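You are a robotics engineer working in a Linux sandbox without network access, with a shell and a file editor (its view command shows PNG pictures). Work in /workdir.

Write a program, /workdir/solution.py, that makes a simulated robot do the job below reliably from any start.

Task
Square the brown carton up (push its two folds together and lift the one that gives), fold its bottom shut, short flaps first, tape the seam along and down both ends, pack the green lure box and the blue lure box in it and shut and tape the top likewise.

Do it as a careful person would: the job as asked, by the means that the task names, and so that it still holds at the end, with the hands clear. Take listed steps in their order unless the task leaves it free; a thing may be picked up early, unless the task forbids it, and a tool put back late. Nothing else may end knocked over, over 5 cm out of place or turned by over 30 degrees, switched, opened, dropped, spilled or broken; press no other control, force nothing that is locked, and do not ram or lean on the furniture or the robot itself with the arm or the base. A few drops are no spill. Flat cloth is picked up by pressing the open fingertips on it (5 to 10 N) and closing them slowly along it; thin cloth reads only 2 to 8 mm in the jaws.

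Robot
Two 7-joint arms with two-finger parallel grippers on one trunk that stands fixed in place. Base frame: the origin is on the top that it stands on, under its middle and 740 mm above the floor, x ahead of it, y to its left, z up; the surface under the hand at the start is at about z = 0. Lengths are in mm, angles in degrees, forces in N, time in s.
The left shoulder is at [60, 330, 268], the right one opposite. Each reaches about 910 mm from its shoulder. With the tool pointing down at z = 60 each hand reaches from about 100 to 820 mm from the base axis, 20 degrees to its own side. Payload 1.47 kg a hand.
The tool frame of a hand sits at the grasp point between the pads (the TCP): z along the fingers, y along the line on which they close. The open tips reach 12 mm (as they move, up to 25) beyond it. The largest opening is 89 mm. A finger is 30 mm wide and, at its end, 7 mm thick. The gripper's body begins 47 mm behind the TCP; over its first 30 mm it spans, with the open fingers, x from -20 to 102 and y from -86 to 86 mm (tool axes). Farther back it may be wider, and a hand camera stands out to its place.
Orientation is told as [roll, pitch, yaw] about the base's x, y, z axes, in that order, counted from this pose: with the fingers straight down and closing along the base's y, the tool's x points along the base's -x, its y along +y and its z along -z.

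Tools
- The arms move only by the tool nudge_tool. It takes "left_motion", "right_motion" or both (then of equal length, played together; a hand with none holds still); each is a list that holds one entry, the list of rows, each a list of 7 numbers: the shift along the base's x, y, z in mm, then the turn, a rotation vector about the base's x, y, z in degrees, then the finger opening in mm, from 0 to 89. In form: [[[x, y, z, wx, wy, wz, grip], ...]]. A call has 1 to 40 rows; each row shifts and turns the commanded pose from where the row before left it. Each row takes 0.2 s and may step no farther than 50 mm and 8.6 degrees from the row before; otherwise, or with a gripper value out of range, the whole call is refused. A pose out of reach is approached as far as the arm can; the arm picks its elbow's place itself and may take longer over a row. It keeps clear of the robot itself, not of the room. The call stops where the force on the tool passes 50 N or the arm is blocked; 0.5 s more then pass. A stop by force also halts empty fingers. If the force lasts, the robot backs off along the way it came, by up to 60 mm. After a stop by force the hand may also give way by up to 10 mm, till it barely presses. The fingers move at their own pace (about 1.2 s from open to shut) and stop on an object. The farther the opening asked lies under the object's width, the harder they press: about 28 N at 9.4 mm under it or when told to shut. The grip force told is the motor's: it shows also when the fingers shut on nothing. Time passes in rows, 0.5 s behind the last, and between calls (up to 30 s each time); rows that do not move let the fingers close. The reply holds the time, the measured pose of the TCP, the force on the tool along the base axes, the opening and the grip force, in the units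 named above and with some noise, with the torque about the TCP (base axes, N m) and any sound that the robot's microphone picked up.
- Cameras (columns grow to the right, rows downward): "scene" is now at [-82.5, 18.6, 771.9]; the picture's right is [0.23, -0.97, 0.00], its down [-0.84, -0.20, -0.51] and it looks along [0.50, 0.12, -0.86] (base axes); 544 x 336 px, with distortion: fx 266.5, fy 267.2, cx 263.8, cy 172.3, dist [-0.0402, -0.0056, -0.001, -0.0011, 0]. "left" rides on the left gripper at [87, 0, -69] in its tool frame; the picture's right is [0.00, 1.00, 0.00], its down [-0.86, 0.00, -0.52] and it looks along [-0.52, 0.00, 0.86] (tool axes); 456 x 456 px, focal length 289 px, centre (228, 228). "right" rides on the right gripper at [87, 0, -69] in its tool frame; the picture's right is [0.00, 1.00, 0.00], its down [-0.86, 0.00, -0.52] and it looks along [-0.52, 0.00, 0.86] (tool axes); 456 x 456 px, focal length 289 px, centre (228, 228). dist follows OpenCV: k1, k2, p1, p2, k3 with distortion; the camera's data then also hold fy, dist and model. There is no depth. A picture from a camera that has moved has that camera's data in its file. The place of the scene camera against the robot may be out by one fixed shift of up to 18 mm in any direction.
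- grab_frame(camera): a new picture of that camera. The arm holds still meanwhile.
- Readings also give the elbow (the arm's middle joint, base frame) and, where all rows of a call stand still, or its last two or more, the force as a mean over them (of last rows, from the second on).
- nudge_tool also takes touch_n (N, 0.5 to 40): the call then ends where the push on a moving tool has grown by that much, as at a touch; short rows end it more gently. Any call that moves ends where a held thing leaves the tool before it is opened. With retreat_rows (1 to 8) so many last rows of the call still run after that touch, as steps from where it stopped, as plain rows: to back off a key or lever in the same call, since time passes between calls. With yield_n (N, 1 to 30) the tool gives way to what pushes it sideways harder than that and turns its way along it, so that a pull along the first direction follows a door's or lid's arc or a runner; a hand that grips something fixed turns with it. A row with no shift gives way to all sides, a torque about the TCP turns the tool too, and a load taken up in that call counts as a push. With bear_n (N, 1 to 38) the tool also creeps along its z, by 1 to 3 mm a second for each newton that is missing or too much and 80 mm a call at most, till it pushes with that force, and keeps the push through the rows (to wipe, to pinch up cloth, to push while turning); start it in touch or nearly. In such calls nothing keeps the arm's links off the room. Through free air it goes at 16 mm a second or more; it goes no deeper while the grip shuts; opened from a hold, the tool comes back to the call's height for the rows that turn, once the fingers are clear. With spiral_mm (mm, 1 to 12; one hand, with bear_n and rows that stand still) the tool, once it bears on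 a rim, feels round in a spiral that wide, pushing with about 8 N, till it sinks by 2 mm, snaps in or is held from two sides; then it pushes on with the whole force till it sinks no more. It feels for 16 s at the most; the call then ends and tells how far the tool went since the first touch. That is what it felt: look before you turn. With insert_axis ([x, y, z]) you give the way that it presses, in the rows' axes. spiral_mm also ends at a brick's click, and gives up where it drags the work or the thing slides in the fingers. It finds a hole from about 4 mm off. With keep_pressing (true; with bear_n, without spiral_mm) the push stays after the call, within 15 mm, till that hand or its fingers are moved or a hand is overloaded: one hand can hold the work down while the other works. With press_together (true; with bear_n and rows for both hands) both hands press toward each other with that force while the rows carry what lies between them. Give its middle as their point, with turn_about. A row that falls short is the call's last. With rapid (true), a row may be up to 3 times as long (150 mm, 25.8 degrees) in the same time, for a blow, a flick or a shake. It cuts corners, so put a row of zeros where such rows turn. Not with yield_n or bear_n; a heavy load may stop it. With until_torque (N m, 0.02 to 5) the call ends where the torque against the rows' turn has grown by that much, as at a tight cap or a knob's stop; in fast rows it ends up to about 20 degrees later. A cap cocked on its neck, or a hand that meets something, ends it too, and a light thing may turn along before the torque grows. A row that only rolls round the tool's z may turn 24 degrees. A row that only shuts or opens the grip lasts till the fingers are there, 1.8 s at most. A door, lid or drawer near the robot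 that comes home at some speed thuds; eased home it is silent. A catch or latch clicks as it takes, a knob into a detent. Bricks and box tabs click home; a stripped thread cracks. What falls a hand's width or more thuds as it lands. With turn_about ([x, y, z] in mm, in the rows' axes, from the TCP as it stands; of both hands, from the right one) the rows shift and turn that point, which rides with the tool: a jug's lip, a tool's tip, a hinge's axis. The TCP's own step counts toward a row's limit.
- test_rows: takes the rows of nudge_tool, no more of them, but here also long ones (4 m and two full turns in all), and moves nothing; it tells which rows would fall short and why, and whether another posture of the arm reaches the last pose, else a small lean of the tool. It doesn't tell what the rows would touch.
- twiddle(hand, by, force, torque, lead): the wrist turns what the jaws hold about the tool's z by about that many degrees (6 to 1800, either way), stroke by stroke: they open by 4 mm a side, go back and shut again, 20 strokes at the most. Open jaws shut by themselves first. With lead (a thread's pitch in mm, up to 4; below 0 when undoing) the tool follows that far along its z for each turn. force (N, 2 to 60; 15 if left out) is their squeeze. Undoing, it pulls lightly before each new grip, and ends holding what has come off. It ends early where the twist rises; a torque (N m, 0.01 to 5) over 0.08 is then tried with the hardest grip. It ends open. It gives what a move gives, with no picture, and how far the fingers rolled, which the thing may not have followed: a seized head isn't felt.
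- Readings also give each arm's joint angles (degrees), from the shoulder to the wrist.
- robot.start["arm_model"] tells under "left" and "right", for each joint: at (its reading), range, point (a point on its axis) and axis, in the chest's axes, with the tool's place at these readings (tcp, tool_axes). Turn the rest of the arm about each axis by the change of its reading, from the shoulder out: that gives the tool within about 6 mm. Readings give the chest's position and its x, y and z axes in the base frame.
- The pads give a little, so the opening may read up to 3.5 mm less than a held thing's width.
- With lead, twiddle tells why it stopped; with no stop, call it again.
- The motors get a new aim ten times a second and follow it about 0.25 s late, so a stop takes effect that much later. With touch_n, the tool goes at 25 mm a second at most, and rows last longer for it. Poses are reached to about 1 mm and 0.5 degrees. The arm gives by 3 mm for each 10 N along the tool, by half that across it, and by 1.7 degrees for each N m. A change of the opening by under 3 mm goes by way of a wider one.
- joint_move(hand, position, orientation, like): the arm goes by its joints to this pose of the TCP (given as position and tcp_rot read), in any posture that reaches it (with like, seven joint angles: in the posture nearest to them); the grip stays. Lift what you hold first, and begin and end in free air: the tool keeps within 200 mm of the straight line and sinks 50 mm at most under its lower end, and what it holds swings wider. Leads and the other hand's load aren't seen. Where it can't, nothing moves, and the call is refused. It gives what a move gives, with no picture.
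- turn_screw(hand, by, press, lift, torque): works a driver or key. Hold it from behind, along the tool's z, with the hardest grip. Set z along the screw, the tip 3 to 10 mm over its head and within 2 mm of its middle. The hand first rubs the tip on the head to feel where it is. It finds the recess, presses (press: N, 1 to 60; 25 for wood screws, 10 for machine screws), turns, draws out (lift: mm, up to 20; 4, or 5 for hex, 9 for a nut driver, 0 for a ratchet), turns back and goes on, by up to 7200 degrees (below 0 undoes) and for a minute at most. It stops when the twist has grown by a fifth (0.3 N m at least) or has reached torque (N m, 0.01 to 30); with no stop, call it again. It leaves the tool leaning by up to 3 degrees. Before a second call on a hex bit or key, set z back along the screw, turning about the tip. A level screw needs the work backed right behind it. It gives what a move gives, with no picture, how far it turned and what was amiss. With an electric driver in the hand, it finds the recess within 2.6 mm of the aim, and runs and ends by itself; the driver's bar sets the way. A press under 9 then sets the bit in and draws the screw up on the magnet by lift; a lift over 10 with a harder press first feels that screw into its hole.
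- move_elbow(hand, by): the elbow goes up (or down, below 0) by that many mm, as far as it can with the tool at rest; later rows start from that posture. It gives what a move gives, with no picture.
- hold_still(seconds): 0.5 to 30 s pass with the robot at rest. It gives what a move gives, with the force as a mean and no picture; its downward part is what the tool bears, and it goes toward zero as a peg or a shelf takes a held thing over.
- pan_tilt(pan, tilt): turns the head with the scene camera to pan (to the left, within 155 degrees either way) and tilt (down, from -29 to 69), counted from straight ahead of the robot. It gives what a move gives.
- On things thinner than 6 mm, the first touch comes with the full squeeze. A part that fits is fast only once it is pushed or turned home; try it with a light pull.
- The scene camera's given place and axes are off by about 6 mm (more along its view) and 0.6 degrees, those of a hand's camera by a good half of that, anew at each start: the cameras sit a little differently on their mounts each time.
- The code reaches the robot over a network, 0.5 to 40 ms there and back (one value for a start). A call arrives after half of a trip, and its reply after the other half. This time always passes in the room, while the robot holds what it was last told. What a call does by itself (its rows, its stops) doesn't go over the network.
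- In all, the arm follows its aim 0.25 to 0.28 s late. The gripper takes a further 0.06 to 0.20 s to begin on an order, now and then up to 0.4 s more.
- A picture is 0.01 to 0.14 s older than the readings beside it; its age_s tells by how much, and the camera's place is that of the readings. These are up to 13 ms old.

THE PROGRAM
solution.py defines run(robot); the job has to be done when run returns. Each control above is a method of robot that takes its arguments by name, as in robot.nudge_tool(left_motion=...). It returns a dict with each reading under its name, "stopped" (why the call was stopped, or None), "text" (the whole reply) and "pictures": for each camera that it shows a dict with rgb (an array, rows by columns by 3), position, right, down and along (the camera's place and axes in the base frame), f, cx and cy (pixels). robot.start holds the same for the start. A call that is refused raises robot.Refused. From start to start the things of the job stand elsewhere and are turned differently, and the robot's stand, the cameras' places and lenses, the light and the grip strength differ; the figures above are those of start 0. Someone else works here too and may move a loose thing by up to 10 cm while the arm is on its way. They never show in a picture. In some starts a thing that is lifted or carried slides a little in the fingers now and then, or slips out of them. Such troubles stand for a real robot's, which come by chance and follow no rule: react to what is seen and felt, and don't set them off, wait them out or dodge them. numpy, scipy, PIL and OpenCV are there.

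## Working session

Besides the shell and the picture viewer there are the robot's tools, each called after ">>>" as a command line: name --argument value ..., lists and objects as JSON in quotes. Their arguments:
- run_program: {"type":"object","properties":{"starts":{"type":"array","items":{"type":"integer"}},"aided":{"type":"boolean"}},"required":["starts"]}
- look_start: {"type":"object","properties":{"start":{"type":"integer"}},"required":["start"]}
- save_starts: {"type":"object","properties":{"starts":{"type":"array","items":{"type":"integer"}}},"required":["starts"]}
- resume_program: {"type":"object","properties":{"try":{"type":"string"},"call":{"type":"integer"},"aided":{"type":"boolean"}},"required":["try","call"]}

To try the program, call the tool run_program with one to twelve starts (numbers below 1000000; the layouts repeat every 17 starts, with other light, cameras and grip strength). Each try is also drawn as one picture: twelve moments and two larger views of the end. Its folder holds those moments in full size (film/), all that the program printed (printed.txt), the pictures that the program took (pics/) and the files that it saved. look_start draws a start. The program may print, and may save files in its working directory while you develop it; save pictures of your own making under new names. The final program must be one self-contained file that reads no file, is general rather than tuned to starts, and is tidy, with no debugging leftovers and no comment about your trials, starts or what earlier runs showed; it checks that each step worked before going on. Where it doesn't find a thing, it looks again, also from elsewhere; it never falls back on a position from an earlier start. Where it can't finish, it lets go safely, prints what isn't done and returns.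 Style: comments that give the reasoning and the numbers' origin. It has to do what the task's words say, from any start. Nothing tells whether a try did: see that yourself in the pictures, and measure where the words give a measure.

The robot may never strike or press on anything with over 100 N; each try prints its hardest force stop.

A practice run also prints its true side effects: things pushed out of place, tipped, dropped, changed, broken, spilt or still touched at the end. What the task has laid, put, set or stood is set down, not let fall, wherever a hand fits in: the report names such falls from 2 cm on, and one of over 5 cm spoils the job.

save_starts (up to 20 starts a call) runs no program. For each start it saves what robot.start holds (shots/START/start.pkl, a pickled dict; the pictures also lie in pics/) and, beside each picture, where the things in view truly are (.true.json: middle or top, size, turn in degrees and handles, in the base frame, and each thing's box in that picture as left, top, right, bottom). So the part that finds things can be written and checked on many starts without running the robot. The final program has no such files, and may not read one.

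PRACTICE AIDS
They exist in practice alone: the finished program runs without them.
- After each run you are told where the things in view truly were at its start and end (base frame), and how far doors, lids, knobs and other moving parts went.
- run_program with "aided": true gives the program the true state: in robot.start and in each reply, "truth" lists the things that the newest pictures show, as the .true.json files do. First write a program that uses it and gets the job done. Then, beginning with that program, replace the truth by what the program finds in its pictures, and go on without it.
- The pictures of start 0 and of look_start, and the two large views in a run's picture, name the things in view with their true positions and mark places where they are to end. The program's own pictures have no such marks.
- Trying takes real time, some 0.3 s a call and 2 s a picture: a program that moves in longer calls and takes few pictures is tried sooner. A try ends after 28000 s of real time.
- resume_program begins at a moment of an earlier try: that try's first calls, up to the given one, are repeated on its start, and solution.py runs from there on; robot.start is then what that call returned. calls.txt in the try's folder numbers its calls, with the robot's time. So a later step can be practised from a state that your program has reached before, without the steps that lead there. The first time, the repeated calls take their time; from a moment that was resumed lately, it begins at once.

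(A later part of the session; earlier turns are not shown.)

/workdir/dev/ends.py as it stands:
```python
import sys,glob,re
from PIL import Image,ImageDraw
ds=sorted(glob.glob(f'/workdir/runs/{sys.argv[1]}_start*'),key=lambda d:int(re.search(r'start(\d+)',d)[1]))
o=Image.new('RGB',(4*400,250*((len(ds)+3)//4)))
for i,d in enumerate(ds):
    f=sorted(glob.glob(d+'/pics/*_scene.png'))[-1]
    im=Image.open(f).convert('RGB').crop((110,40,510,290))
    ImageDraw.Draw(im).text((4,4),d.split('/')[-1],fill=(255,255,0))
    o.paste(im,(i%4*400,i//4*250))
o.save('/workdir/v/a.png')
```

>>> run_program --starts '[224,225,226,227,228,229,230,231,232,233,234,235]'

```text
start 224: the program ran to its end; ended at 827 s after 482 calls; force stops 0; side effects: none; picture: runs/114_start224/film.png
truly, at the start (base frame, mm): green lure box middle [201.0, 44.0, 16.0], turned -157.0 degrees; brown carton inside top [87.0, -140.0, 79.0], turned -102.0 degrees; blue lure box middle [188.0, 212.0, 16.0], turned 109.0 degrees; carton leaflet middle [550.0, -220.0, 133.0], turned -93.0 degrees; yellow wiping cloth middle [581.0, 126.0, 22.0]; washing basket middle [622.0, 214.0, 25.0], turned -90.0 degrees; blue wiping cloth middle [623.0, 269.0, 21.0]; red sock middle [437.0, 313.0, 22.0]; brown carton back top flap middle [172.0, -312.0, 11.0], turned to 0.0 degrees (shut 90.0, open 0.0); brown carton front top flap middle [203.0, -165.0, 2.0], turned to 0.0 degrees (shut 90.0, open 0.0); brown carton left top flap middle [206.0, -130.0, 8.0], turned to 0.0 degrees (shut 90.0, open 0.0); red tape gun middle [239.0, -555.0, 29.0], turned 17.0 degrees; brown carton back wall middle [92.0, -295.0, 11.0], turned to 178.0 degrees (shut 90.0, open 0.0); brown carton left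 wall middle [130.0, -114.0, 8.0], turned to 2.0 degrees (shut 90.0, open 0.0); teal t-shirt middle [626.0, -629.0, 39.0]
truly, at the end (base frame, mm): brown carton middle [378.0, -31.0, 45.0], turned -90.0 degrees; green lure box middle [305.0, -44.0, 23.0], turned 121.0 degrees; brown carton inside top [301.0, -31.0, 8.0], turned -90.0 degrees; red tape gun middle [239.0, -558.0, 29.0], turned 17.0 degrees; red sock middle [437.0, 313.0, 22.0]; red sock middle [421.0, -720.0, 24.0]; carton leaflet middle [550.0, -220.0, 133.0], turned -93.0 degrees; teal t-shirt middle [626.0, -629.0, 39.0]
truly, parts that move: brown carton back top flap turns from 90 (shut) to 0 (open) degrees: 0 at the start, 0 to 90.3 on the way, 90 at the end; brown carton front top flap turns from 90 (shut) to 0 (open) degrees: 0 at the start, -2.8 to 90.3 on the way, 90 at the end; brown carton left top flap turns from 90 (shut) to 0 (open) degrees: 0 at the start, 0 to 96.3 on the way, 89.7 at the end; brown carton back wall turns from 90 (shut) to 0 (open) degrees: 178 at the start, 49.4 to 178 on the way, 90.9 at the end; brown carton left wall turns from 90 (shut) to 0 (open) degrees: 2 at the start, 2 to 130.6 on the way, 89.1 at the end; brown carton left bottom flap turns from 90 (shut) to 0 (open) degrees: 0 at the start, -5.9 to 145.2 on the way, 89.7 at the end; brown carton front bottom flap turns from 90 (shut) to 0 (open) degrees: 0 at the start, 0 to 90.3 on the way, 90 at the end; brown carton back bottom flap turns from 90 (shut) to 0 (open) degrees: 0 at the start, 0 to 90.3 on the way, 90 at the end
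The carton is packed and taped.

start 225: the program ran to its end; ended at 803 s after 446 calls; force stops 0; side effects: none; picture: runs/114_start225/film.png
truly, at the start (base frame, mm): green lure box middle [215.0, 125.0, 16.0], turned -12.0 degrees; brown carton inside top [177.0, -76.0, 79.0], turned -80.0 degrees; blue lure box middle [106.0, 224.0, 16.0], turned 7.0 degrees; carton leaflet middle [551.0, -158.0, 133.0], turned -83.0 degrees; brown carton back top flap middle [319.0, -203.0, 11.0], turned to 0.0 degrees (shut 90.0, open 0.0); red sock middle [437.0, 363.0, 22.0]; brown carton front top flap middle [294.0, -56.0, 2.0], turned to 0.0 degrees (shut 90.0, open 0.0); brown carton left top flap middle [284.0, -22.0, 8.0], turned to 0.0 degrees (shut 90.0, open 0.0); brown carton back wall middle [239.0, -217.0, 11.0], turned to 178.0 degrees (shut 90.0, open 0.0); yellow wiping cloth middle [581.0, 176.0, 22.0]; washing basket middle [622.0, 264.0, 25.0], turned -90.0 degrees; blue wiping cloth middle [624.0, 318.0, 21.0]; brown carton left wall middle [208.0, -35.0, 8.0], turned to 2.0 degrees (shut 90.0, open 0.0); brown carton back bottom flap middle [159.0, -231.0, 11.0], turned to 0.0 degrees (shut 90.0, open 0.0); brown carton front bottom flap middle [133.0, -83.0, 2.0], turned to 0.0 degrees (shut 90.0, open 0.0); brown carton left bottom flap middle [131.0, -48.0, 8.0], turned to 0.0 degrees (shut 90.0, open 0.0)
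truly, at the end (base frame, mm): brown carton middle [380.0, -27.0, 45.0], turned -90.0 degrees; blue lure box middle [303.0, -30.0, 55.0], turned -59.0 degrees; red tape gun middle [226.0, -508.0, 29.0], turned 15.0 degrees; red sock middle [437.0, 363.0, 22.0]; red sock middle [420.0, -670.0, 24.0]; teal t-shirt middle [626.0, -580.0, 39.0]; shirt basket middle [622.0, -576.0, 35.0], turned -90.0 degrees
truly, parts that move: brown carton back top flap turns from 90 (shut) to 0 (open) degrees: 0 at the start, 0 to 90.3 on the way, 90.1 at the end; brown carton front top flap turns from 90 (shut) to 0 (open) degrees: 0 at the start, -1.8 to 90.3 on the way, 90.1 at the end; brown carton left top flap turns from 90 (shut) to 0 (open) degrees: 0 at the start, 0 to 95.4 on the way, 89.7 at the end; brown carton back wall turns from 90 (shut) to 0 (open) degrees: 178 at the start, 49.9 to 178 on the way, 90.9 at the end; brown carton left wall turns from 90 (shut) to 0 (open) degrees: 2 at the start, 2 to 130.1 on the way, 89.1 at the end; brown carton back bottom flap turns from 90 (shut) to 0 (open) degrees: 0 at the start, 0 to 90.3 on the way, 90 at the end; brown carton front bottom flap turns from 90 (shut) to 0 (open) degrees: 0 at the start, 0 to 90.3 on the way, 90 at the end; brown carton left bottom flap turns from 90 (shut) to 0 (open) degrees: 0 at the start, -6.1 to 145.1 on the way, 89.7 at the end
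The carton is packed and taped.

start 226: the program ran to its end; ended at 803 s after 447 calls; force stops 0; side effects: none; picture: runs/114_start226/film.png
truly, at the start (base frame, mm): green lure box middle [280.0, 98.0, 16.0], turned 86.0 degrees; brown carton inside top [87.0, -77.0, 79.0], turned -90.0 degrees; blue lure box middle [240.0, 286.0, 16.0], turned -128.0 degrees; carton leaflet middle [620.0, -151.0, 133.0], turned -90.0 degrees; red sock middle [437.0, 363.0, 22.0]; brown carton left top flap middle [202.0, -42.0, 8.0], turned to 0.0 degrees (shut 90.0, open 0.0); brown carton front top flap middle [206.0, -77.0, 2.0], turned to 0.0 degrees (shut 90.0, open 0.0); brown carton back top flap middle [206.0, -227.0, 11.0], turned to 0.0 degrees (shut 90.0, open 0.0); brown carton left wall middle [124.0, -42.0, 8.0], turned to 2.0 degrees (shut 90.0, open 0.0); yellow wiping cloth middle [581.0, 176.0, 22.0]; blue wiping cloth middle [624.0, 318.0, 21.0]; washing basket middle [622.0, 264.0, 25.0], turned -90.0 degrees; brown carton back wall middle [124.0, -227.0, 11.0], turned to 178.0 degrees (shut 90.0, open 0.0); brown carton left bottom flap middle [47.0, -42.0, 8.0], turned to 0.0 degrees (shut 90.0, open 0.0); brown carton front bottom flap middle [43.0, -77.0, 2.0], turned to 0.0 degrees (shut 90.0, open 0.0)
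truly, at the end (base frame, mm): brown carton middle [379.0, -28.0, 45.0], turned -89.0 degrees; green lure box middle [305.0, -33.0, 23.0], turned 122.0 degrees; brown carton inside top [303.0, -29.0, 8.0], turned -89.0 degrees; blue lure box middle [305.0, -32.0, 55.0], turned -59.0 degrees; red sock middle [437.0, 363.0, 22.0]; red tape gun middle [177.0, -490.0, 29.0], turned 9.0 degrees; red sock middle [420.0, -670.0, 24.0]; teal t-shirt middle [626.0, -580.0, 39.0]; shirt basket middle [622.0, -576.0, 35.0], turned -90.0 degrees
truly, parts that move: brown carton left top flap turns from 90 (shut) to 0 (open) degrees: 0 at the start, 0 to 95 on the way, 89.7 at the end; brown carton front top flap turns from 90 (shut) to 0 (open) degrees: 0 at the start, -2 to 90.3 on the way, 90 at the end; brown carton back top flap turns from 90 (shut) to 0 (open) degrees: 0 at the start, -0.4 to 90.3 on the way, 90 at the end; brown carton left wall turns from 90 (shut) to 0 (open) degrees: 2 at the start, 2 to 130.9 on the way, 89.7 at the end; brown carton back wall turns from 90 (shut) to 0 (open) degrees: 178 at the start, 49.1 to 178 on the way, 90.3 at the end; brown carton left bottom flap turns from 90 (shut) to 0 (open) degrees: 0 at the start, -6 to 146.1 on the way, 89.7 at the end; brown carton front bottom flap turns from 90 (shut) to 0 (open) degrees: 0 at the start, 0 to 90.3 on the way, 90 at the end; brown carton right top flap turns from 90 (shut) to 0 (open) degrees: -0 at the start, -0 to 92.8 on the way, 89.7 at the end
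The carton is packed and taped.

start 227: the program ran to its end; ended at 961 s after 546 calls; force stops 1, the hardest at 50 N; side effects: none; picture: runs/114_start227/film.png
truly, at the start (base frame, mm): brown carton middle [231.0, -86.0, 2.0], turned -88.0 degrees; green lure box middle [229.0, 78.0, 16.0], turned -177.0 degrees; brown carton inside top [194.0, -87.0, 79.0], turned -88.0 degrees; blue lure box middle [218.0, 293.0, 16.0], turned -147.0 degrees; carton leaflet middle [576.0, -157.0, 133.0], turned -81.0 degrees; brown carton back top flap middle [318.0, -232.0, 11.0], turned to 0.0 degrees (shut 90.0, open 0.0); brown carton front top flap middle [312.0, -82.0, 2.0], turned to 0.0 degrees (shut 90.0, open 0.0); brown carton left top flap middle [307.0, -47.0, 8.0], turned to 0.0 degrees (shut 90.0, open 0.0); red sock middle [437.0, 363.0, 22.0]; brown carton back wall middle [237.0, -236.0, 11.0], turned to 178.0 degrees (shut 90.0, open 0.0); brown carton left wall middle [229.0, -51.0, 8.0], turned to 2.0 degrees (shut 90.0, open 0.0); yellow wiping cloth middle [581.0, 176.0, 22.0]; blue wiping cloth middle [624.0, 318.0, 21.0]; washing basket middle [622.0, 264.0, 25.0], turned -90.0 degrees; brown carton back bottom flap middle [156.0, -239.0, 11.0], turned to 0.0 degrees (shut 90.0, open 0.0); brown carton front bottom flap middle [149.0, -89.0, 2.0], turned to 0.0 degrees (shut 90.0, open 0.0)
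truly, at the end (base frame, mm): brown carton middle [380.0, -31.0, 45.0], turned -90.0 degrees; green lure box middle [307.0, -37.0, 23.0], turned 120.0 degrees; brown carton inside top [303.0, -31.0, 8.0], turned -90.0 degrees; red tape gun middle [182.0, -485.0, 29.0], turned -11.0 degrees; red sock middle [437.0, 363.0, 22.0]; red sock middle [420.0, -670.0, 24.0]; teal t-shirt middle [626.0, -580.0, 39.0]; shirt basket middle [622.0, -576.0, 35.0], turned -90.0 degrees
truly, parts that move: brown carton back top flap turns from 90 (shut) to 0 (open) degrees: 0 at the start, 0 to 90.3 on the way, 90 at the end; brown carton front top flap turns from 90 (shut) to 0 (open) degrees: 0 at the start, -1.8 to 90.3 on the way, 90 at the end; brown carton left top flap turns from 90 (shut) to 0 (open) degrees: 0 at the start, 0 to 95.5 on the way, 89.7 at the end; brown carton back wall turns from 90 (shut) to 0 (open) degrees: 178 at the start, 49.3 to 178 on the way, 90.5 at the end; brown carton left wall turns from 90 (shut) to 0 (open) degrees: 2 at the start, 2 to 130.7 on the way, 89.5 at the end; brown carton back bottom flap turns from 90 (shut) to 0 (open) degrees: 0 at the start, 0 to 90.3 on the way, 90 at the end; brown carton front bottom flap turns from 90 (shut) to 0 (open) degrees: 0 at the start, 0 to 90.3 on the way, 90 at the end; brown carton left bottom flap turns from 90 (shut) to 0 (open) degrees: 0 at the start, -5.9 to 145.6 on the way, 89.7 at the end
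Could not tape the bottom: stopped in row 7 (right hand): the force on the tool passed its limit at 50 N (the readings are from after the stop); the commanded pose is now the measured one.
Could not fetch the tape gun: there is no room to tip the tape gun over.
The carton is packed and taped.

start 228: the program ran to its end; ended at 790 s after 448 calls; force stops 0; side effects: none; picture: runs/114_start228/film.png
truly, at the start (base frame, mm): green lure box middle [192.0, 120.0, 16.0], turned 162.0 degrees; brown carton inside top [113.0, -149.0, 79.0], turned -72.0 degrees; blue lure box middle [249.0, 267.0, 16.0], turned 92.0 degrees; carton leaflet middle [596.0, -173.0, 133.0], turned -96.0 degrees; brown carton back top flap middle [272.0, -254.0, 11.0], turned to 0.0 degrees (shut 90.0, open 0.0); yellow wiping cloth middle [581.0, 176.0, 22.0]; red sock middle [437.0, 363.0, 22.0]; brown carton front top flap middle [225.0, -112.0, 2.0], turned to 0.0 degrees (shut 90.0, open 0.0); brown carton left top flap middle [210.0, -80.0, 8.0], turned to 0.0 degrees (shut 90.0, open 0.0); brown carton back wall middle [195.0, -280.0, 11.0], turned to 178.0 degrees (shut 90.0, open 0.0); washing basket middle [622.0, 264.0, 25.0], turned -90.0 degrees; blue wiping cloth middle [623.0, 319.0, 21.0]; brown carton left wall middle [137.0, -104.0, 8.0], turned to 2.0 degrees (shut 90.0, open 0.0); red tape gun middle [275.0, -505.0, 29.0], turned 17.0 degrees; brown carton back bottom flap middle [118.0, -305.0, 11.0], turned to 0.0 degrees (shut 90.0, open 0.0); brown carton front bottom flap middle [71.0, -163.0, 2.0], turned to 0.0 degrees (shut 90.0, open 0.0)
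truly, at the end (base frame, mm): green lure box middle [299.0, -41.0, 23.0], turned -58.0 degrees; brown carton inside top [299.0, -31.0, 8.0], turned -89.0 degrees; blue lure box middle [300.0, -42.0, 55.0], turned 121.0 degrees; red tape gun middle [274.0, -503.0, 29.0], turned 18.0 degrees; red sock middle [437.0, 363.0, 22.0]; red sock middle [421.0, -670.0, 24.0]; teal t-shirt middle [626.0, -579.0, 39.0]; shirt basket middle [622.0, -576.0, 35.0], turned -90.0 degrees
truly, parts that move: brown carton back top flap turns from 90 (shut) to 0 (open) degrees: 0 at the start, 0 to 90.3 on the way, 90 at the end; brown carton front top flap turns from 90 (shut) to 0 (open) degrees: 0 at the start, -1.5 to 90.3 on the way, 90 at the end; brown carton left top flap turns from 90 (shut) to 0 (open) degrees: 0 at the start, 0 to 95.8 on the way, 89.7 at the end; brown carton back wall turns from 90 (shut) to 0 (open) degrees: 178 at the start, 49.2 to 178 on the way, 91.4 at the end; brown carton left wall turns from 90 (shut) to 0 (open) degrees: 2 at the start, 2 to 130.8 on the way, 88.6 at the end; brown carton back bottom flap turns from 90 (shut) to 0 (open) degrees: 0 at the start, -1.1 to 90.3 on the way, 90 at the end; brown carton front bottom flap turns from 90 (shut) to 0 (open) degrees: 0 at the start, 0 to 90.3 on the way, 90 at the end; brown carton left bottom flap turns from 90 (shut) to 0 (open) degrees: 0 at the start, -6.1 to 148.1 on the way, 89.7 at the end
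The carton is packed and taped.

start 229: the program ran to its end; ended at 796 s after 459 calls; force stops 0; side effects: none; picture: runs/114_start229/film.png
truly, at the start (base frame, mm): green lure box middle [312.0, 116.0, 16.0], turned -176.0 degrees; brown carton inside top [133.0, -132.0, 79.0], turned -69.0 degrees; blue lure box middle [295.0, 238.0, 16.0], turned -19.0 degrees; brown carton back top flap middle [297.0, -230.0, 11.0], turned to 0.0 degrees (shut 90.0, open 0.0); yellow wiping cloth middle [581.0, 176.0, 22.0]; red sock middle [437.0, 363.0, 22.0]; brown carton front top flap middle [244.0, -90.0, 2.0], turned to 0.0 degrees (shut 90.0, open 0.0); carton leaflet middle [617.0, -185.0, 133.0], turned -91.0 degrees; brown carton left top flap middle [228.0, -58.0, 8.0], turned to 0.0 degrees (shut 90.0, open 0.0); brown carton back wall middle [220.0, -259.0, 11.0], turned to 178.0 degrees (shut 90.0, open 0.0); washing basket middle [622.0, 264.0, 25.0], turned -90.0 degrees; blue wiping cloth middle [623.0, 319.0, 21.0]; brown carton left wall middle [155.0, -86.0, 8.0], turned to 2.0 degrees (shut 90.0, open 0.0); brown carton back bottom flap middle [144.0, -288.0, 11.0], turned to 0.0 degrees (shut 90.0, open 0.0); brown carton front bottom flap middle [91.0, -147.0, 2.0], turned to 0.0 degrees (shut 90.0, open 0.0); brown carton left bottom flap middle [83.0, -113.0, 8.0], turned to 0.0 degrees (shut 90.0, open 0.0)
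truly, at the end (base frame, mm): brown carton middle [378.0, -26.0, 45.0], turned -90.0 degrees; green lure box middle [302.0, -28.0, 23.0], turned -60.0 degrees; blue lure box middle [302.0, -30.0, 55.0], turned -59.0 degrees; red sock middle [437.0, 363.0, 22.0]; red tape gun middle [175.0, -482.0, 29.0], turned -8.0 degrees; red sock middle [421.0, -670.0, 24.0]; teal t-shirt middle [626.0, -579.0, 39.0]; shirt basket middle [622.0, -576.0, 35.0], turned -90.0 degrees
truly, parts that move: brown carton back top flap turns from 90 (shut) to 0 (open) degrees: 0 at the start, 0 to 90.3 on the way, 90 at the end; brown carton front top flap turns from 90 (shut) to 0 (open) degrees: 0 at the start, -1.4 to 90.3 on the way, 90 at the end; brown carton left top flap turns from 90 (shut) to 0 (open) degrees: 0 at the start, 0 to 96 on the way, 89.7 at the end; brown carton back wall turns from 90 (shut) to 0 (open) degrees: 178 at the start, 49.6 to 178 on the way, 90.6 at the end; brown carton left wall turns from 90 (shut) to 0 (open) degrees: 2 at the start, 2 to 130.4 on the way, 89.4 at the end; brown carton back bottom flap turns from 90 (shut) to 0 (open) degrees: 0 at the start, -1.4 to 90.3 on the way, 90 at the end; brown carton front bottom flap turns from 90 (shut) to 0 (open) degrees: 0 at the start, 0 to 90.3 on the way, 90 at the end; brown carton left bottom flap turns from 90 (shut) to 0 (open) degrees: 0 at the start, -6 to 145.1 on the way, 89.7 at the end
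The carton is packed and taped.

start 230: the program ran to its end; ended at 837 s after 487 calls; force stops 1, the hardest at 51 N; side effects: none; picture: runs/114_start230/film.png
truly, at the start (base frame, mm): green lure box middle [262.0, 151.0, 16.0], turned 1.0 degrees; brown carton inside top [112.0, -154.0, 79.0], turned -100.0 degrees; blue lure box middle [255.0, 330.0, 16.0], turned -124.0 degrees; yellow wiping cloth middle [581.0, 176.0, 22.0]; red sock middle [437.0, 363.0, 22.0]; carton leaflet middle [574.0, -167.0, 133.0], turned -93.0 degrees; washing basket middle [622.0, 264.0, 25.0], turned -90.0 degrees; blue wiping cloth middle [623.0, 319.0, 21.0]; brown carton left top flap middle [231.0, -140.0, 8.0], turned to 0.0 degrees (shut 90.0, open 0.0); brown carton front top flap middle [228.0, -175.0, 2.0], turned to 0.0 degrees (shut 90.0, open 0.0); brown carton left wall middle [154.0, -126.0, 8.0], turned to 2.0 degrees (shut 90.0, open 0.0); brown carton back top flap middle [202.0, -323.0, 11.0], turned to 0.0 degrees (shut 90.0, open 0.0); brown carton left bottom flap middle [78.0, -112.0, 8.0], turned to 0.0 degrees (shut 90.0, open 0.0); brown carton back wall middle [122.0, -308.0, 11.0], turned to 178.0 degrees (shut 90.0, open 0.0); brown carton front bottom flap middle [68.0, -146.0, 2.0], turned to 0.0 degrees (shut 90.0, open 0.0)
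truly, at the end (base frame, mm): brown carton middle [381.0, -31.0, 45.0], turned -89.0 degrees; green lure box middle [306.0, -41.0, 23.0], turned 121.0 degrees; blue lure box middle [302.0, -26.0, 55.0], turned -59.0 degrees; red tape gun middle [198.0, -518.0, 29.0], turned -5.0 degrees; red sock middle [437.0, 363.0, 22.0]; red sock middle [421.0, -670.0, 24.0]; teal t-shirt middle [626.0, -579.0, 39.0]; shirt basket middle [622.0, -576.0, 35.0], turned -90.0 degrees; brown carton right wall middle [306.0, -144.0, 45.0], turned to 89.8 degrees (shut 90.0, open 0.0)
truly, parts that move: brown carton left top flap turns from 90 (shut) to 0 (open) degrees: 0 at the start, 0 to 95.6 on the way, 89.7 at the end; brown carton front top flap turns from 90 (shut) to 0 (open) degrees: 0 at the start, -1.2 to 90.3 on the way, 90 at the end; brown carton left wall turns from 90 (shut) to 0 (open) degrees: 2 at the start, 2 to 129.6 on the way, 89.8 at the end; brown carton back top flap turns from 90 (shut) to 0 (open) degrees: 0 at the start, -0.7 to 90.3 on the way, 90 at the end; brown carton left bottom flap turns from 90 (shut) to 0 (open) degrees: 0 at the start, -5.9 to 147.7 on the way, 89.7 at the end; brown carton back wall turns from 90 (shut) to 0 (open) degrees: 178 at the start, 50.4 to 178 on the way, 90.2 at the end; brown carton front bottom flap turns from 90 (shut) to 0 (open) degrees: 0 at the start, 0 to 90.3 on the way, 90 at the end; brown carton back bottom flap turns from 90 (shut) to 0 (open) degrees: 0 at the start, -0.4 to 90.3 on the way, 90 at the end
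Could not slide the carton into place and set the head camera: the green lure box is not held by its middle.
Could not tape the bottom: stopped in row 8 (right hand): the held thing left the tool; the commanded pose is now the measured one.
Could not tape the top: stopped in row 6 (right hand): the force on the tool passed its limit at 51 N (the readings are from after the stop); the commanded pose is now the measured one.
The carton is packed and taped.

start 231: the program ran to its end; ended at 827 s after 469 calls; force stops 0; side effects: none; picture: runs/114_start231/film.png
truly, at the start (base frame, mm): green lure box middle [239.0, 184.0, 16.0], turned 12.0 degrees; brown carton inside top [93.0, -15.0, 79.0], turned -86.0 degrees; blue lure box middle [215.0, 334.0, 16.0], turned 152.0 degrees; carton leaflet middle [584.0, -113.0, 133.0], turned -91.0 degrees; teal t-shirt middle [626.0, -530.0, 39.0]; shirt basket middle [622.0, -526.0, 35.0], turned -90.0 degrees; red sock middle [420.0, -620.0, 24.0]; red tape gun middle [187.0, -471.0, 29.0], turned 7.0 degrees
truly, at the end (base frame, mm): brown carton middle [379.0, -32.0, 45.0], turned -89.0 degrees; green lure box middle [299.0, -21.0, 23.0], turned -59.0 degrees; blue lure box middle [306.0, -43.0, 55.0], turned 121.0 degrees; red sock middle [437.0, 413.0, 22.0]; red tape gun middle [188.0, -473.0, 29.0], turned 7.0 degrees; red sock middle [420.0, -620.0, 24.0]; teal t-shirt middle [626.0, -530.0, 39.0]; shirt basket middle [622.0, -526.0, 35.0], turned -90.0 degrees
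truly, parts that move: brown carton back top flap turns from 90 (shut) to 0 (open) degrees: 0 at the start, 0 to 90.3 on the way, 90 at the end; brown carton back wall turns from 90 (shut) to 0 (open) degrees: 178 at the start, 49 to 178 on the way, 90.6 at the end; brown carton front top flap turns from 90 (shut) to 0 (open) degrees: 0 at the start, -2.2 to 90.3 on the way, 90 at the end; brown carton left top flap turns from 90 (shut) to 0 (open) degrees: 0 at the start, 0 to 96.4 on the way, 89.7 at the end; brown carton back bottom flap turns from 90 (shut) to 0 (open) degrees: 0 at the start, 0 to 90.3 on the way, 90 at the end; brown carton left wall turns from 90 (shut) to 0 (open) degrees: 2 at the start, 2 to 131 on the way, 89.4 at the end; brown carton right top flap turns from 90 (shut) to 0 (open) degrees: -0 at the start, -0 to 94.1 on the way, 89.7 at the end; brown carton right wall turns from 90 (shut) to 0 (open) degrees: 2 at the start, 2 to 131 on the way, 89.4 at the end
The carton is packed and taped.

start 232: the program ran to its end; ended at 773 s after 466 calls; force stops 0; side effects: none; picture: runs/114_start232/film.png
truly, at the start (base frame, mm): green lure box middle [227.0, 159.0, 16.0], turned 157.0 degrees; brown carton inside top [112.0, -88.0, 79.0], turned -114.0 degrees; blue lure box middle [273.0, 327.0, 16.0], turned 38.0 degrees; carton leaflet middle [565.0, -162.0, 133.0], turned -87.0 degrees; red sock middle [437.0, 363.0, 22.0]; brown carton left top flap middle [231.0, -103.0, 8.0], turned to 0.0 degrees (shut 90.0, open 0.0); brown carton front top flap middle [220.0, -136.0, 2.0], turned to 0.0 degrees (shut 90.0, open 0.0); yellow wiping cloth middle [581.0, 176.0, 22.0]; brown carton left wall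 middle [160.0, -71.0, 8.0], turned to 2.0 degrees (shut 90.0, open 0.0); blue wiping cloth middle [624.0, 318.0, 21.0]; washing basket middle [622.0, 264.0, 25.0], turned -90.0 degrees; brown carton back top flap middle [159.0, -273.0, 11.0], turned to 0.0 degrees (shut 90.0, open 0.0); brown carton left bottom flap middle [90.0, -40.0, 8.0], turned to 0.0 degrees (shut 90.0, open 0.0)
truly, at the end (base frame, mm): brown carton middle [379.0, -35.0, 45.0], turned -90.0 degrees; green lure box middle [302.0, -32.0, 24.0], turned 120.0 degrees; brown carton inside top [302.0, -35.0, 8.0], turned -90.0 degrees; blue lure box middle [214.0, 415.0, 16.0], turned 32.0 degrees; red tape gun middle [270.0, -491.0, 29.0], turned 11.0 degrees; red sock middle [437.0, 363.0, 22.0]; red sock middle [420.0, -670.0, 24.0]; brown carton right top flap middle [302.0, -147.0, 123.0], turned to -0.0 degrees (shut 90.0, open 0.0); brown carton left top flap middle [302.0, 77.0, 123.0], turned to 0.2 degrees (shut 90.0, open 0.0); teal t-shirt middle [626.0, -580.0, 39.0]; shirt basket middle [622.0, -576.0, 35.0], turned -90.0 degrees; brown carton right wall middle [302.0, -147.0, 45.0], turned to 89.8 degrees (shut 90.0, open 0.0)
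truly, parts that move: brown carton left top flap turns from 90 (shut) to 0 (open) degrees: 0 at the start, 0 to 0.4 on the way, 0.2 at the end; brown carton front top flap turns from 90 (shut) to 0 (open) degrees: 0 at the start, -1.5 to 1.6 on the way, -1.4 at the end; brown carton left wall turns from 90 (shut) to 0 (open) degrees: 2 at the start, 2 to 130.5 on the way, 89.8 at the end; brown carton back top flap turns from 90 (shut) to 0 (open) degrees: 0 at the start, 0 to 2.6 on the way, 0.5 at the end; brown carton left bottom flap turns from 90 (shut) to 0 (open) degrees: 0 at the start, -6 to 146.6 on the way, 89.9 at the end; brown carton right top flap turns from 90 (shut) to 0 (open) degrees: -0 at the start, -0 to -0 on the way, -0 at the end; brown carton front bottom flap turns from 90 (shut) to 0 (open) degrees: 0 at the start, 0 to 90.3 on the way, 90.2 at the end; brown carton back wall turns from 90 (shut) to 0 (open) degrees: 178 at the start, 49.5 to 178 on the way, 90.2 at the end
Could not pack the green lure box: the fingers landed on something beside the green lure box.
Could not pack the blue lure box: stopped in row 7 (left hand): the held thing left the tool; the commanded pose is now the measured one.
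Could not pack the blue lure box: the blue lure box had to be laid flat first.
Could not pack the blue lure box: the blue is not to be seen as it should be.
Could not pack the blue lure box: the blue is not to be seen as it should be.
Could not pack the blue lure box: the blue is not to be seen as it should be.
Could not pack the blue lure box: the blue is not to be seen as it should be.
Could not pack the blue lure box: the blue is not to be seen as it should be.
Not done: pack the blue lure box; fold the top; tape the top; put the tape gun back

start 233: the program ran to its end; ended at 780 s after 432 calls; force stops 0; side effects: none; picture: runs/114_start233/film.png
truly, at the start (base frame, mm): green lure box middle [311.0, 236.0, 16.0], turned -118.0 degrees; brown carton inside top [129.0, -136.0, 79.0], turned -67.0 degrees; blue lure box middle [183.0, 260.0, 16.0], turned 107.0 degrees; carton leaflet middle [584.0, -159.0, 133.0], turned -89.0 degrees; red sock middle [437.0, 363.0, 22.0]; yellow wiping cloth middle [581.0, 176.0, 22.0]; blue wiping cloth middle [624.0, 318.0, 21.0]; washing basket middle [622.0, 264.0, 25.0], turned -90.0 degrees; teal t-shirt middle [626.0, -580.0, 39.0]; shirt basket middle [622.0, -576.0, 35.0], turned -90.0 degrees; brown carton back top flap middle [297.0, -226.0, 11.0], turned to 0.0 degrees (shut 90.0, open 0.0); brown carton back wall middle [222.0, -259.0, 11.0], turned to 178.0 degrees (shut 90.0, open 0.0); red sock middle [420.0, -670.0, 24.0]
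truly, at the end (base frame, mm): brown carton middle [382.0, -29.0, 45.0], turned -90.0 degrees; green lure box middle [307.0, -34.0, 23.0], turned 121.0 degrees; brown carton inside top [305.0, -28.0, 8.0], turned -90.0 degrees; red sock middle [437.0, 363.0, 22.0]; red tape gun middle [178.0, -525.0, 29.0], turned -1.0 degrees; red sock middle [420.0, -670.0, 24.0]; teal t-shirt middle [626.0, -580.0, 39.0]; shirt basket middle [622.0, -576.0, 35.0], turned -90.0 degrees
truly, parts that move: brown carton back top flap turns from 90 (shut) to 0 (open) degrees: 0 at the start, 0 to 90.3 on the way, 90 at the end; brown carton back wall turns from 90 (shut) to 0 (open) degrees: 178 at the start, 49.7 to 178 on the way, 90.8 at the end; brown carton front top flap turns from 90 (shut) to 0 (open) degrees: 0 at the start, -2.8 to 90.3 on the way, 90 at the end; brown carton back bottom flap turns from 90 (shut) to 0 (open) degrees: 0 at the start, -1.3 to 90.3 on the way, 90 at the end; brown carton left top flap turns from 90 (shut) to 0 (open) degrees: 0 at the start, 0 to 96.4 on the way, 89.7 at the end; brown carton left wall turns from 90 (shut) to 0 (open) degrees: 2 at the start, 2 to 130.3 on the way, 89.2 at the end; brown carton front bottom flap turns from 90 (shut) to 0 (open) degrees: 0 at the start, 0 to 90.3 on the way, 90 at the end; brown carton left bottom flap turns from 90 (shut) to 0 (open) degrees: 0 at the start, -6 to 145.2 on the way, 89.7 at the end
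The carton is packed and taped.

start 234: the program ran to its end; ended at 815 s after 466 calls; force stops 0; side effects: none; picture: runs/114_start234/film.png
truly, at the start (base frame, mm): green lure box middle [299.0, 163.0, 16.0], turned 111.0 degrees; brown carton inside top [121.0, -77.0, 79.0], turned -73.0 degrees; blue lure box middle [111.0, 149.0, 16.0], turned -171.0 degrees; red sock middle [437.0, 313.0, 22.0]; blue wiping cloth middle [624.0, 268.0, 21.0]; washing basket middle [622.0, 214.0, 25.0], turned -90.0 degrees; yellow wiping cloth middle [581.0, 126.0, 22.0]; carton leaflet middle [583.0, -216.0, 133.0], turned -82.0 degrees; brown carton back top flap middle [279.0, -184.0, 11.0], turned to 0.0 degrees (shut 90.0, open 0.0); brown carton front top flap middle [234.0, -41.0, 2.0], turned to 0.0 degrees (shut 90.0, open 0.0); brown carton left top flap middle [220.0, -9.0, 8.0], turned to 0.0 degrees (shut 90.0, open 0.0); brown carton back wall middle [202.0, -209.0, 11.0], turned to 178.0 degrees (shut 90.0, open 0.0); brown carton left wall middle [146.0, -32.0, 8.0], turned to 2.0 degrees (shut 90.0, open 0.0); brown carton back bottom flap middle [124.0, -233.0, 11.0], turned to 0.0 degrees (shut 90.0, open 0.0); brown carton front bottom flap middle [79.0, -90.0, 2.0], turned to 0.0 degrees (shut 90.0, open 0.0); brown carton left bottom flap middle [72.0, -55.0, 8.0], turned to 0.0 degrees (shut 90.0, open 0.0)
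truly, at the end (base frame, mm): brown carton middle [381.0, -29.0, 45.0], turned -90.0 degrees; green lure box middle [306.0, -32.0, 23.0], turned 121.0 degrees; blue lure box middle [307.0, -24.0, 55.0], turned -59.0 degrees; red tape gun middle [205.0, -563.0, 29.0], turned 32.0 degrees; red sock middle [437.0, 313.0, 22.0]; red sock middle [420.0, -720.0, 24.0]; carton leaflet middle [583.0, -216.0, 133.0], turned -82.0 degrees; teal t-shirt middle [626.0, -630.0, 39.0]
truly, parts that move: brown carton back top flap turns from 90 (shut) to 0 (open) degrees: 0 at the start, 0 to 90.3 on the way, 90 at the end; brown carton front top flap turns from 90 (shut) to 0 (open) degrees: 0 at the start, -1.5 to 90.3 on the way, 90 at the end; brown carton left top flap turns from 90 (shut) to 0 (open) degrees: 0 at the start, 0 to 95.5 on the way, 89.7 at the end; brown carton back wall turns from 90 (shut) to 0 (open) degrees: 178 at the start, 49.2 to 178 on the way, 90.6 at the end; brown carton left wall turns from 90 (shut) to 0 (open) degrees: 2 at the start, 2 to 130.8 on the way, 89.4 at the end; brown carton back bottom flap turns from 90 (shut) to 0 (open) degrees: 0 at the start, -1.3 to 90.3 on the way, 90 at the end; brown carton front bottom flap turns from 90 (shut) to 0 (open) degrees: 0 at the start, 0 to 90.3 on the way, 90 at the end; brown carton left bottom flap turns from 90 (shut) to 0 (open) degrees: 0 at the start, -5.8 to 146.8 on the way, 89.7 at the end
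The carton is packed and taped.

start 235: the program ran to its end; ended at 839 s after 487 calls; force stops 0; side effects: none; picture: runs/114_start235/film.png
truly, at the start (base frame, mm): green lure box middle [220.0, 101.0, 16.0], turned -159.0 degrees; brown carton inside top [92.0, -118.0, 79.0], turned -103.0 degrees; blue lure box middle [290.0, 314.0, 16.0], turned -31.0 degrees; carton leaflet middle [589.0, -159.0, 133.0], turned -94.0 degrees; yellow wiping cloth middle [581.0, 176.0, 22.0]; red sock middle [437.0, 363.0, 22.0]; washing basket middle [622.0, 264.0, 25.0], turned -90.0 degrees; blue wiping cloth middle [623.0, 319.0, 21.0]; brown carton left top flap middle [211.0, -110.0, 8.0], turned to 0.0 degrees (shut 90.0, open 0.0); brown carton front top flap middle [207.0, -145.0, 2.0], turned to 0.0 degrees (shut 90.0, open 0.0); brown carton back top flap middle [174.0, -291.0, 11.0], turned to 0.0 degrees (shut 90.0, open 0.0); brown carton left wall middle [136.0, -92.0, 8.0], turned to 2.0 degrees (shut 90.0, open 0.0); brown carton back wall middle [95.0, -273.0, 11.0], turned to 178.0 degrees (shut 90.0, open 0.0); red tape gun middle [199.0, -486.0, 29.0], turned -13.0 degrees
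truly, at the end (base frame, mm): brown carton middle [381.0, -28.0, 45.0], turned -89.0 degrees; blue lure box middle [303.0, -32.0, 55.0], turned -60.0 degrees; red tape gun middle [198.0, -485.0, 29.0], turned -14.0 degrees; red sock middle [437.0, 363.0, 22.0]; red sock middle [421.0, -670.0, 24.0]; teal t-shirt middle [626.0, -579.0, 39.0]; shirt basket middle [622.0, -576.0, 35.0], turned -90.0 degrees
truly, parts that move: brown carton left top flap turns from 90 (shut) to 0 (open) degrees: 0 at the start, 0 to 95.3 on the way, 89.7 at the end; brown carton front top flap turns from 90 (shut) to 0 (open) degrees: 0 at the start, -3.8 to 90.3 on the way, 90 at the end; brown carton back top flap turns from 90 (shut) to 0 (open) degrees: 0 at the start, 0 to 90.3 on the way, 90 at the end; brown carton left wall turns from 90 (shut) to 0 (open) degrees: 2 at the start, 2 to 129.6 on the way, 88.6 at the end; brown carton back wall turns from 90 (shut) to 0 (open) degrees: 178 at the start, 50.4 to 178 on the way, 91.4 at the end; brown carton right top flap turns from 90 (shut) to 0 (open) degrees: -0 at the start, -0 to 93.1 on the way, 89.7 at the end; brown carton left bottom flap turns from 90 (shut) to 0 (open) degrees: 0 at the start, -5.9 to 144.3 on the way, 89.7 at the end; brown carton front bottom flap turns from 90 (shut) to 0 (open) degrees: 0 at the start, 0 to 90.3 on the way, 90 at the end
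Could not slide the carton into place and set the head camera: stopped in row 6 (left hand): the held thing left the tool; the commanded pose is now the measured one.
The carton is packed and taped.
```

```bash
cd /workdir/dev; python3 ends.py 114
```

```text
(no output)
```

View /workdir/v/a.png

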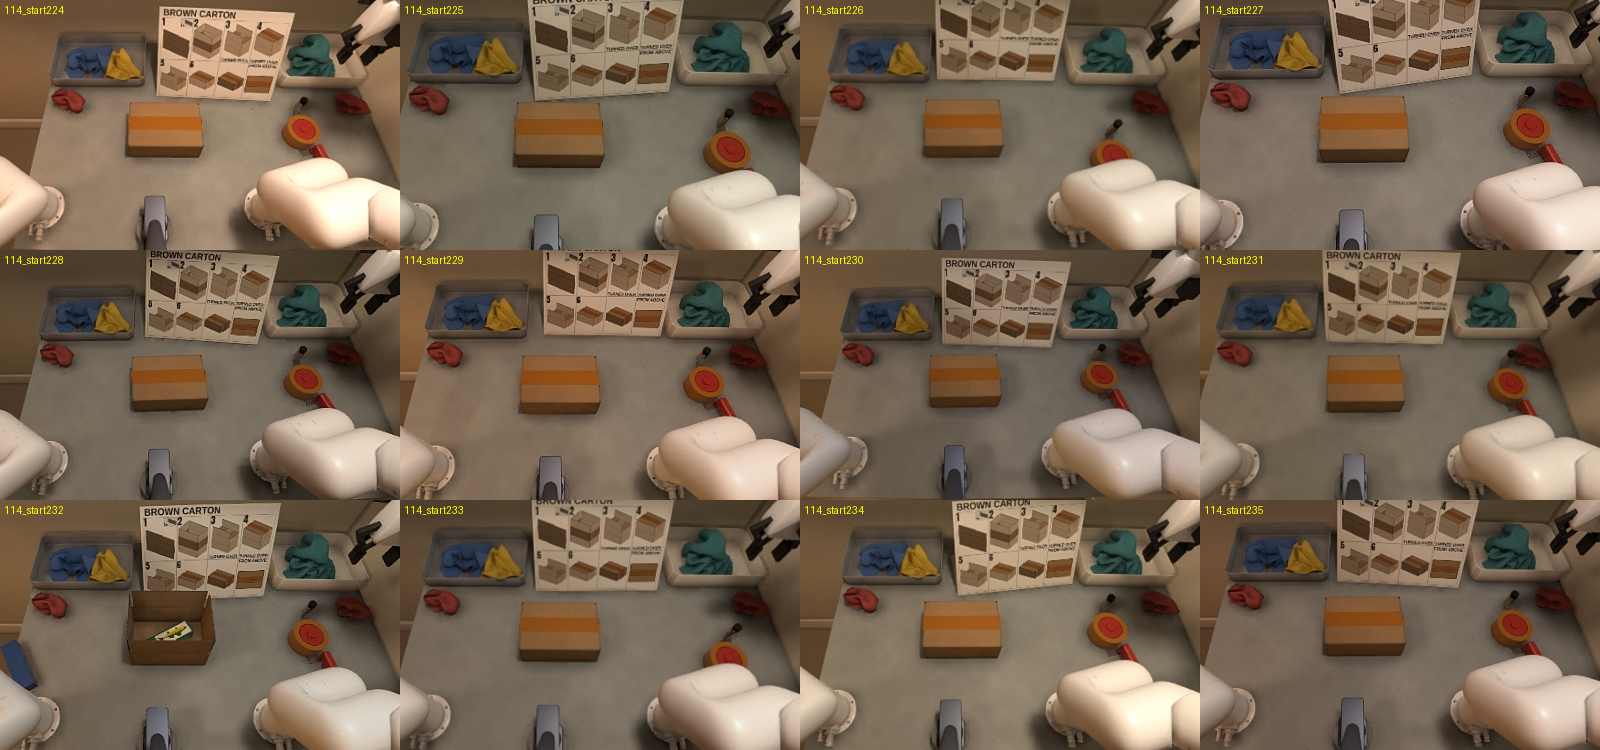

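```bash
cd /workdir; grep -n "FREE_BENCH\|over_bench\|BEYOND_BENCH" solution.py | cut -c1-170; sed -n '/def over_bench/,/def sample/p;/def sort_colours/,/def agreement/p;/def largest/,/def card/p;/def seek/,/def lying/p;/def let_go/,/def recover/p' solution.py; for s in 227 230; do ls runs/114_start$s/pics | grep png | sed 's/.png//;s/_scene/s/;s/_right/r/;s/_left/l/' | tr '\n' ' '; echo; done
```

```text
572:FREE_BENCH = (-45, -680), (495, 395)      # within these corners only the job's things and two socks lie
659:    def over_bench(self, height=0.):
661:        return ((places > FREE_BENCH[0]) & (places < FREE_BENCH[1])).all(axis=-1)
689:        samples = self.tint[self.over_bench() & (self.seen > 0) & (self.light > 3.7)]
733:        patches = (marked * self.seen > .5) & self.over_bench(height)
745:        return marked, self.seen * np.where(self.over_bench(), 1, 1 - marked).astype(np.float32)
823:        depth = cv2.distanceTransform(((marked * self.seen > .5) & self.over_bench(ROLL_TOP)).astype(np.uint8), cv2.DIST_L2, 5)
912:    warm = [np.maximum(view.colour['red'], view.colour['card']) * view.over_bench(30) for view in views]
920:        places = np.vstack([view.on_plane(height)[(layer * view.seen > .5) & view.over_bench(height)] for view, layer in zip(views, red)])
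1148:BEYOND_BENCH = block_between((-900, FREE_BENCH[1][1], 0), (900, 900, 200))
1232:        rig.things['unseen'] = block_between((*FREE_BENCH[0], 0), (*FREE_BENCH[1], 60))      # they may lie anywhere
1347:            gap_between(lure_block(middle + side * 41, axes[:, 0]), block) for block in [BEYOND_BENCH, *self.neighbours(name)]))
1398:                  and gap_between(place, BEYOND_BENCH) > 10
    def over_bench(self, height=0.):
        places = self.on_plane(height)[..., :2]
        return ((places > FREE_BENCH[0]) & (places < FREE_BENCH[1])).all(axis=-1)

    def sample(self, layer, points):
    def sort_colours(self, bench):
        """Against the bench, card reads (0.3, -0.4), the gun (1.1, -0.2), tape (0.5, -1), green
        (-0.4, -0.45) and blue (-0.4, 0.45). Each ramp is centred about half way there."""
        red, blue = np.moveaxis(self.tint - bench, 2, 0)
        # Card in the shade has the tape's tint, but only tape is brighter in red than the bench is.
        glow = self.light + self.tint @ vec(2, -1) / 3 - np.median(self.light[np.hypot(red, blue) < .1].tolist() or 0)
        self.colour = {'card': ramp(np.minimum(2.6 * red, -2 * blue), .16, .44), 'red': ramp(red + blue, .15, .55),
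                       'tape': ramp(np.minimum(-blue, 2.5 * red), .5, .75) * ramp(glow, -.1, .15),
                       'green': ramp(np.minimum(-red, .1 - blue), .04, .24), 'blue': ramp(np.minimum(blue, .05 - red), .08, .28)}

    def agreement(self, solids, marked, known):
    def largest(self, marked, height, joined=1):
        """The largest patch of marked pixels over the free bench, and its area in square mm at that height."""
        patches = (marked * self.seen > .5) & self.over_bench(height)
        count, labels = cv2.connectedComponents(cv2.dilate(patches.astype(np.uint8), np.ones((joined, joined))))
        depth = (self.on_plane(height) - self.position) @ self.axes[2]
        areas = np.bincount(labels[patches], depth[patches] ** 3, count) / self.focal.prod() / (self.position[2] - height)
        return (patches & (labels == areas.argmax())).astype(np.float32), areas.max()

    # ----- the things -----

    def card(self):
    def seek(self, name, find, least, camera='scene', ignoring=()):
        """What find tells of a thing, once it scores high enough: first in the camera that usually
        sees it, then from above with each empty hand, beginning where it was last."""
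        rig = self.rig
        score, *found = find(self.picture(camera, ignoring))
        last = rig.things[name][0] if name in rig.things else WORK_PLACE
        for hand, place in sorted(LOOKOUTS, key=lambda lookout: np.linalg.norm(level(lookout[1] - last))):
            if score < least and not rig.holds(hand):
                score, *found = find(self.from_above(hand, place, X, ignoring))
                rig.rest(hand)
        if score < least:
            raise Trouble(f'the {name} is not to be seen as it should be')
        return found

    def lying(self, opened=False):
    def let_go(self):
        """Put down what is being carried, and bring the hands up and away from whatever they touch."""
        rig = self.rig
        rig.wait(1.5)       # fingers that have lost their hold may still be closing, and catch the thing again
        put_back, self.put_back = self.put_back, None
        if put_back:
            try:
                put_back()
            except Trouble:
                self.put_back = put_back if any(map(rig.holds, HANDS)) else None
                if self.put_back:
                    raise
        for hand in HANDS:
            rig.load[hand] = NO_LOAD
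            if rig.holds(hand):
                rig.set_grip(**{hand: min(rig.width(hand) + 7, 89)})
        for hand in sorted(HANDS, key=lambda hand: -rig.pose[hand][0][2]):
            rise = 280 - rig.pose[hand][0][2]
            if rise > 0:
                with contextlib.suppress(Trouble):      # as high as it goes will do
                    rig.go(hand, backed_off(rig.pose[hand], 15), shifted(backed_off(rig.pose[hand], 15), Z * rise), step=25)
        rig.rest(*sorted(HANDS, key=lambda hand: SIDE[hand] * rig.pose[hand][0][1], reverse=True))

    def recover(self):
000l 000r 000s 005r 006s 007s 008s 010l 013s 014s 015s 016s 019l 025l 036s 037s 038s 048s 049s 050s 051s 052s 054l 057l 061s 062s 063s 064s 065s 066s 090s 091s 092s 093s 094s 107s 108s 109s 110s 127s 128s 139s 150s 151r 152s 153s 154r 155r 156r 159r 169r 173r 177r 179s 195r 217r 256r 257s 258s 260l 263l 266r 269r 281r 282s 283s 285l 288l 291r 294r 306r 307s 308s 310l 313l 316r 319r 331r 332s 333s 335l 338l 341r 344r 354r 355r 356r 359r 368r 369s 370s 371s 372s 373s 374s 403s 404s 405s 406s 407s 408s 409s 410s 413l 418l 425l 427s 428s 432r 437r 444r 447s 478s 480r 481s 482s 483r 484r 487r 491r 493s 507r 528r 560r 569s 570s 571r 572r 573r 574r 577r 586r 
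000l 000r 000s 005r 006s 007s 008s 010l 013s 014s 015s 016s 019r 026r 032s 033s 034s 038r 044r 055s 056s 057s 067s 068s 069s 070s 071s 073l 076l 079s 080s 081s 082s 083s 084s 094s 095s 096s 097s 119s 120s 121s 122s 123s 135s 136s 137s 138s 154s 155s 165s 177s 178r 179s 180s 181r 182r 183r 186r 195r 199r 203r 210r 211s 212s 213r 214r 218r 222r 224s 240r 262r 298r 308s 309s 310s 311s 312s 313s 343s 344s 345s 346s 347s 348s 349s 350s 354r 359r 367r 369s 370s 373l 378l 385l 388s 416s 418r 419s 420s 421r 422r 426r 430r 432s 446r 467r 499r 508r 509s 510s 511r 512r 513r 514r 517r 526r 
```

```bash
cd /workdir; ls; cmp solution.py final_113.py && echo same; wc -l src/*; ls runs | tail -30
```

```text
__pycache__
dev
final_105.py
final_109.py
final_113.py
pics
runs
shots
solution.py
src
src_063
src_067
src_077
src_085
src_096
src_103
src_105
src_109
src_113
start0
v
same
   241 src/a_geom.py
   325 src/b_arm.py
   567 src/c_eyes.py
  1025 src/d_job.py
    18 src/e_run.py
  2176 total
112_start208
112_start209
112_start210
112_start211
112_start212
112_start213
113_start205
113_start210
113_start214
113_start215
113_start216
113_start217
113_start218
113_start219
113_start220
113_start221
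113_start222
113_start223
114_start224
114_start225
114_start226
114_start227
114_start228
114_start229
114_start230
114_start231
114_start232
114_start233
114_start234
114_start235
```

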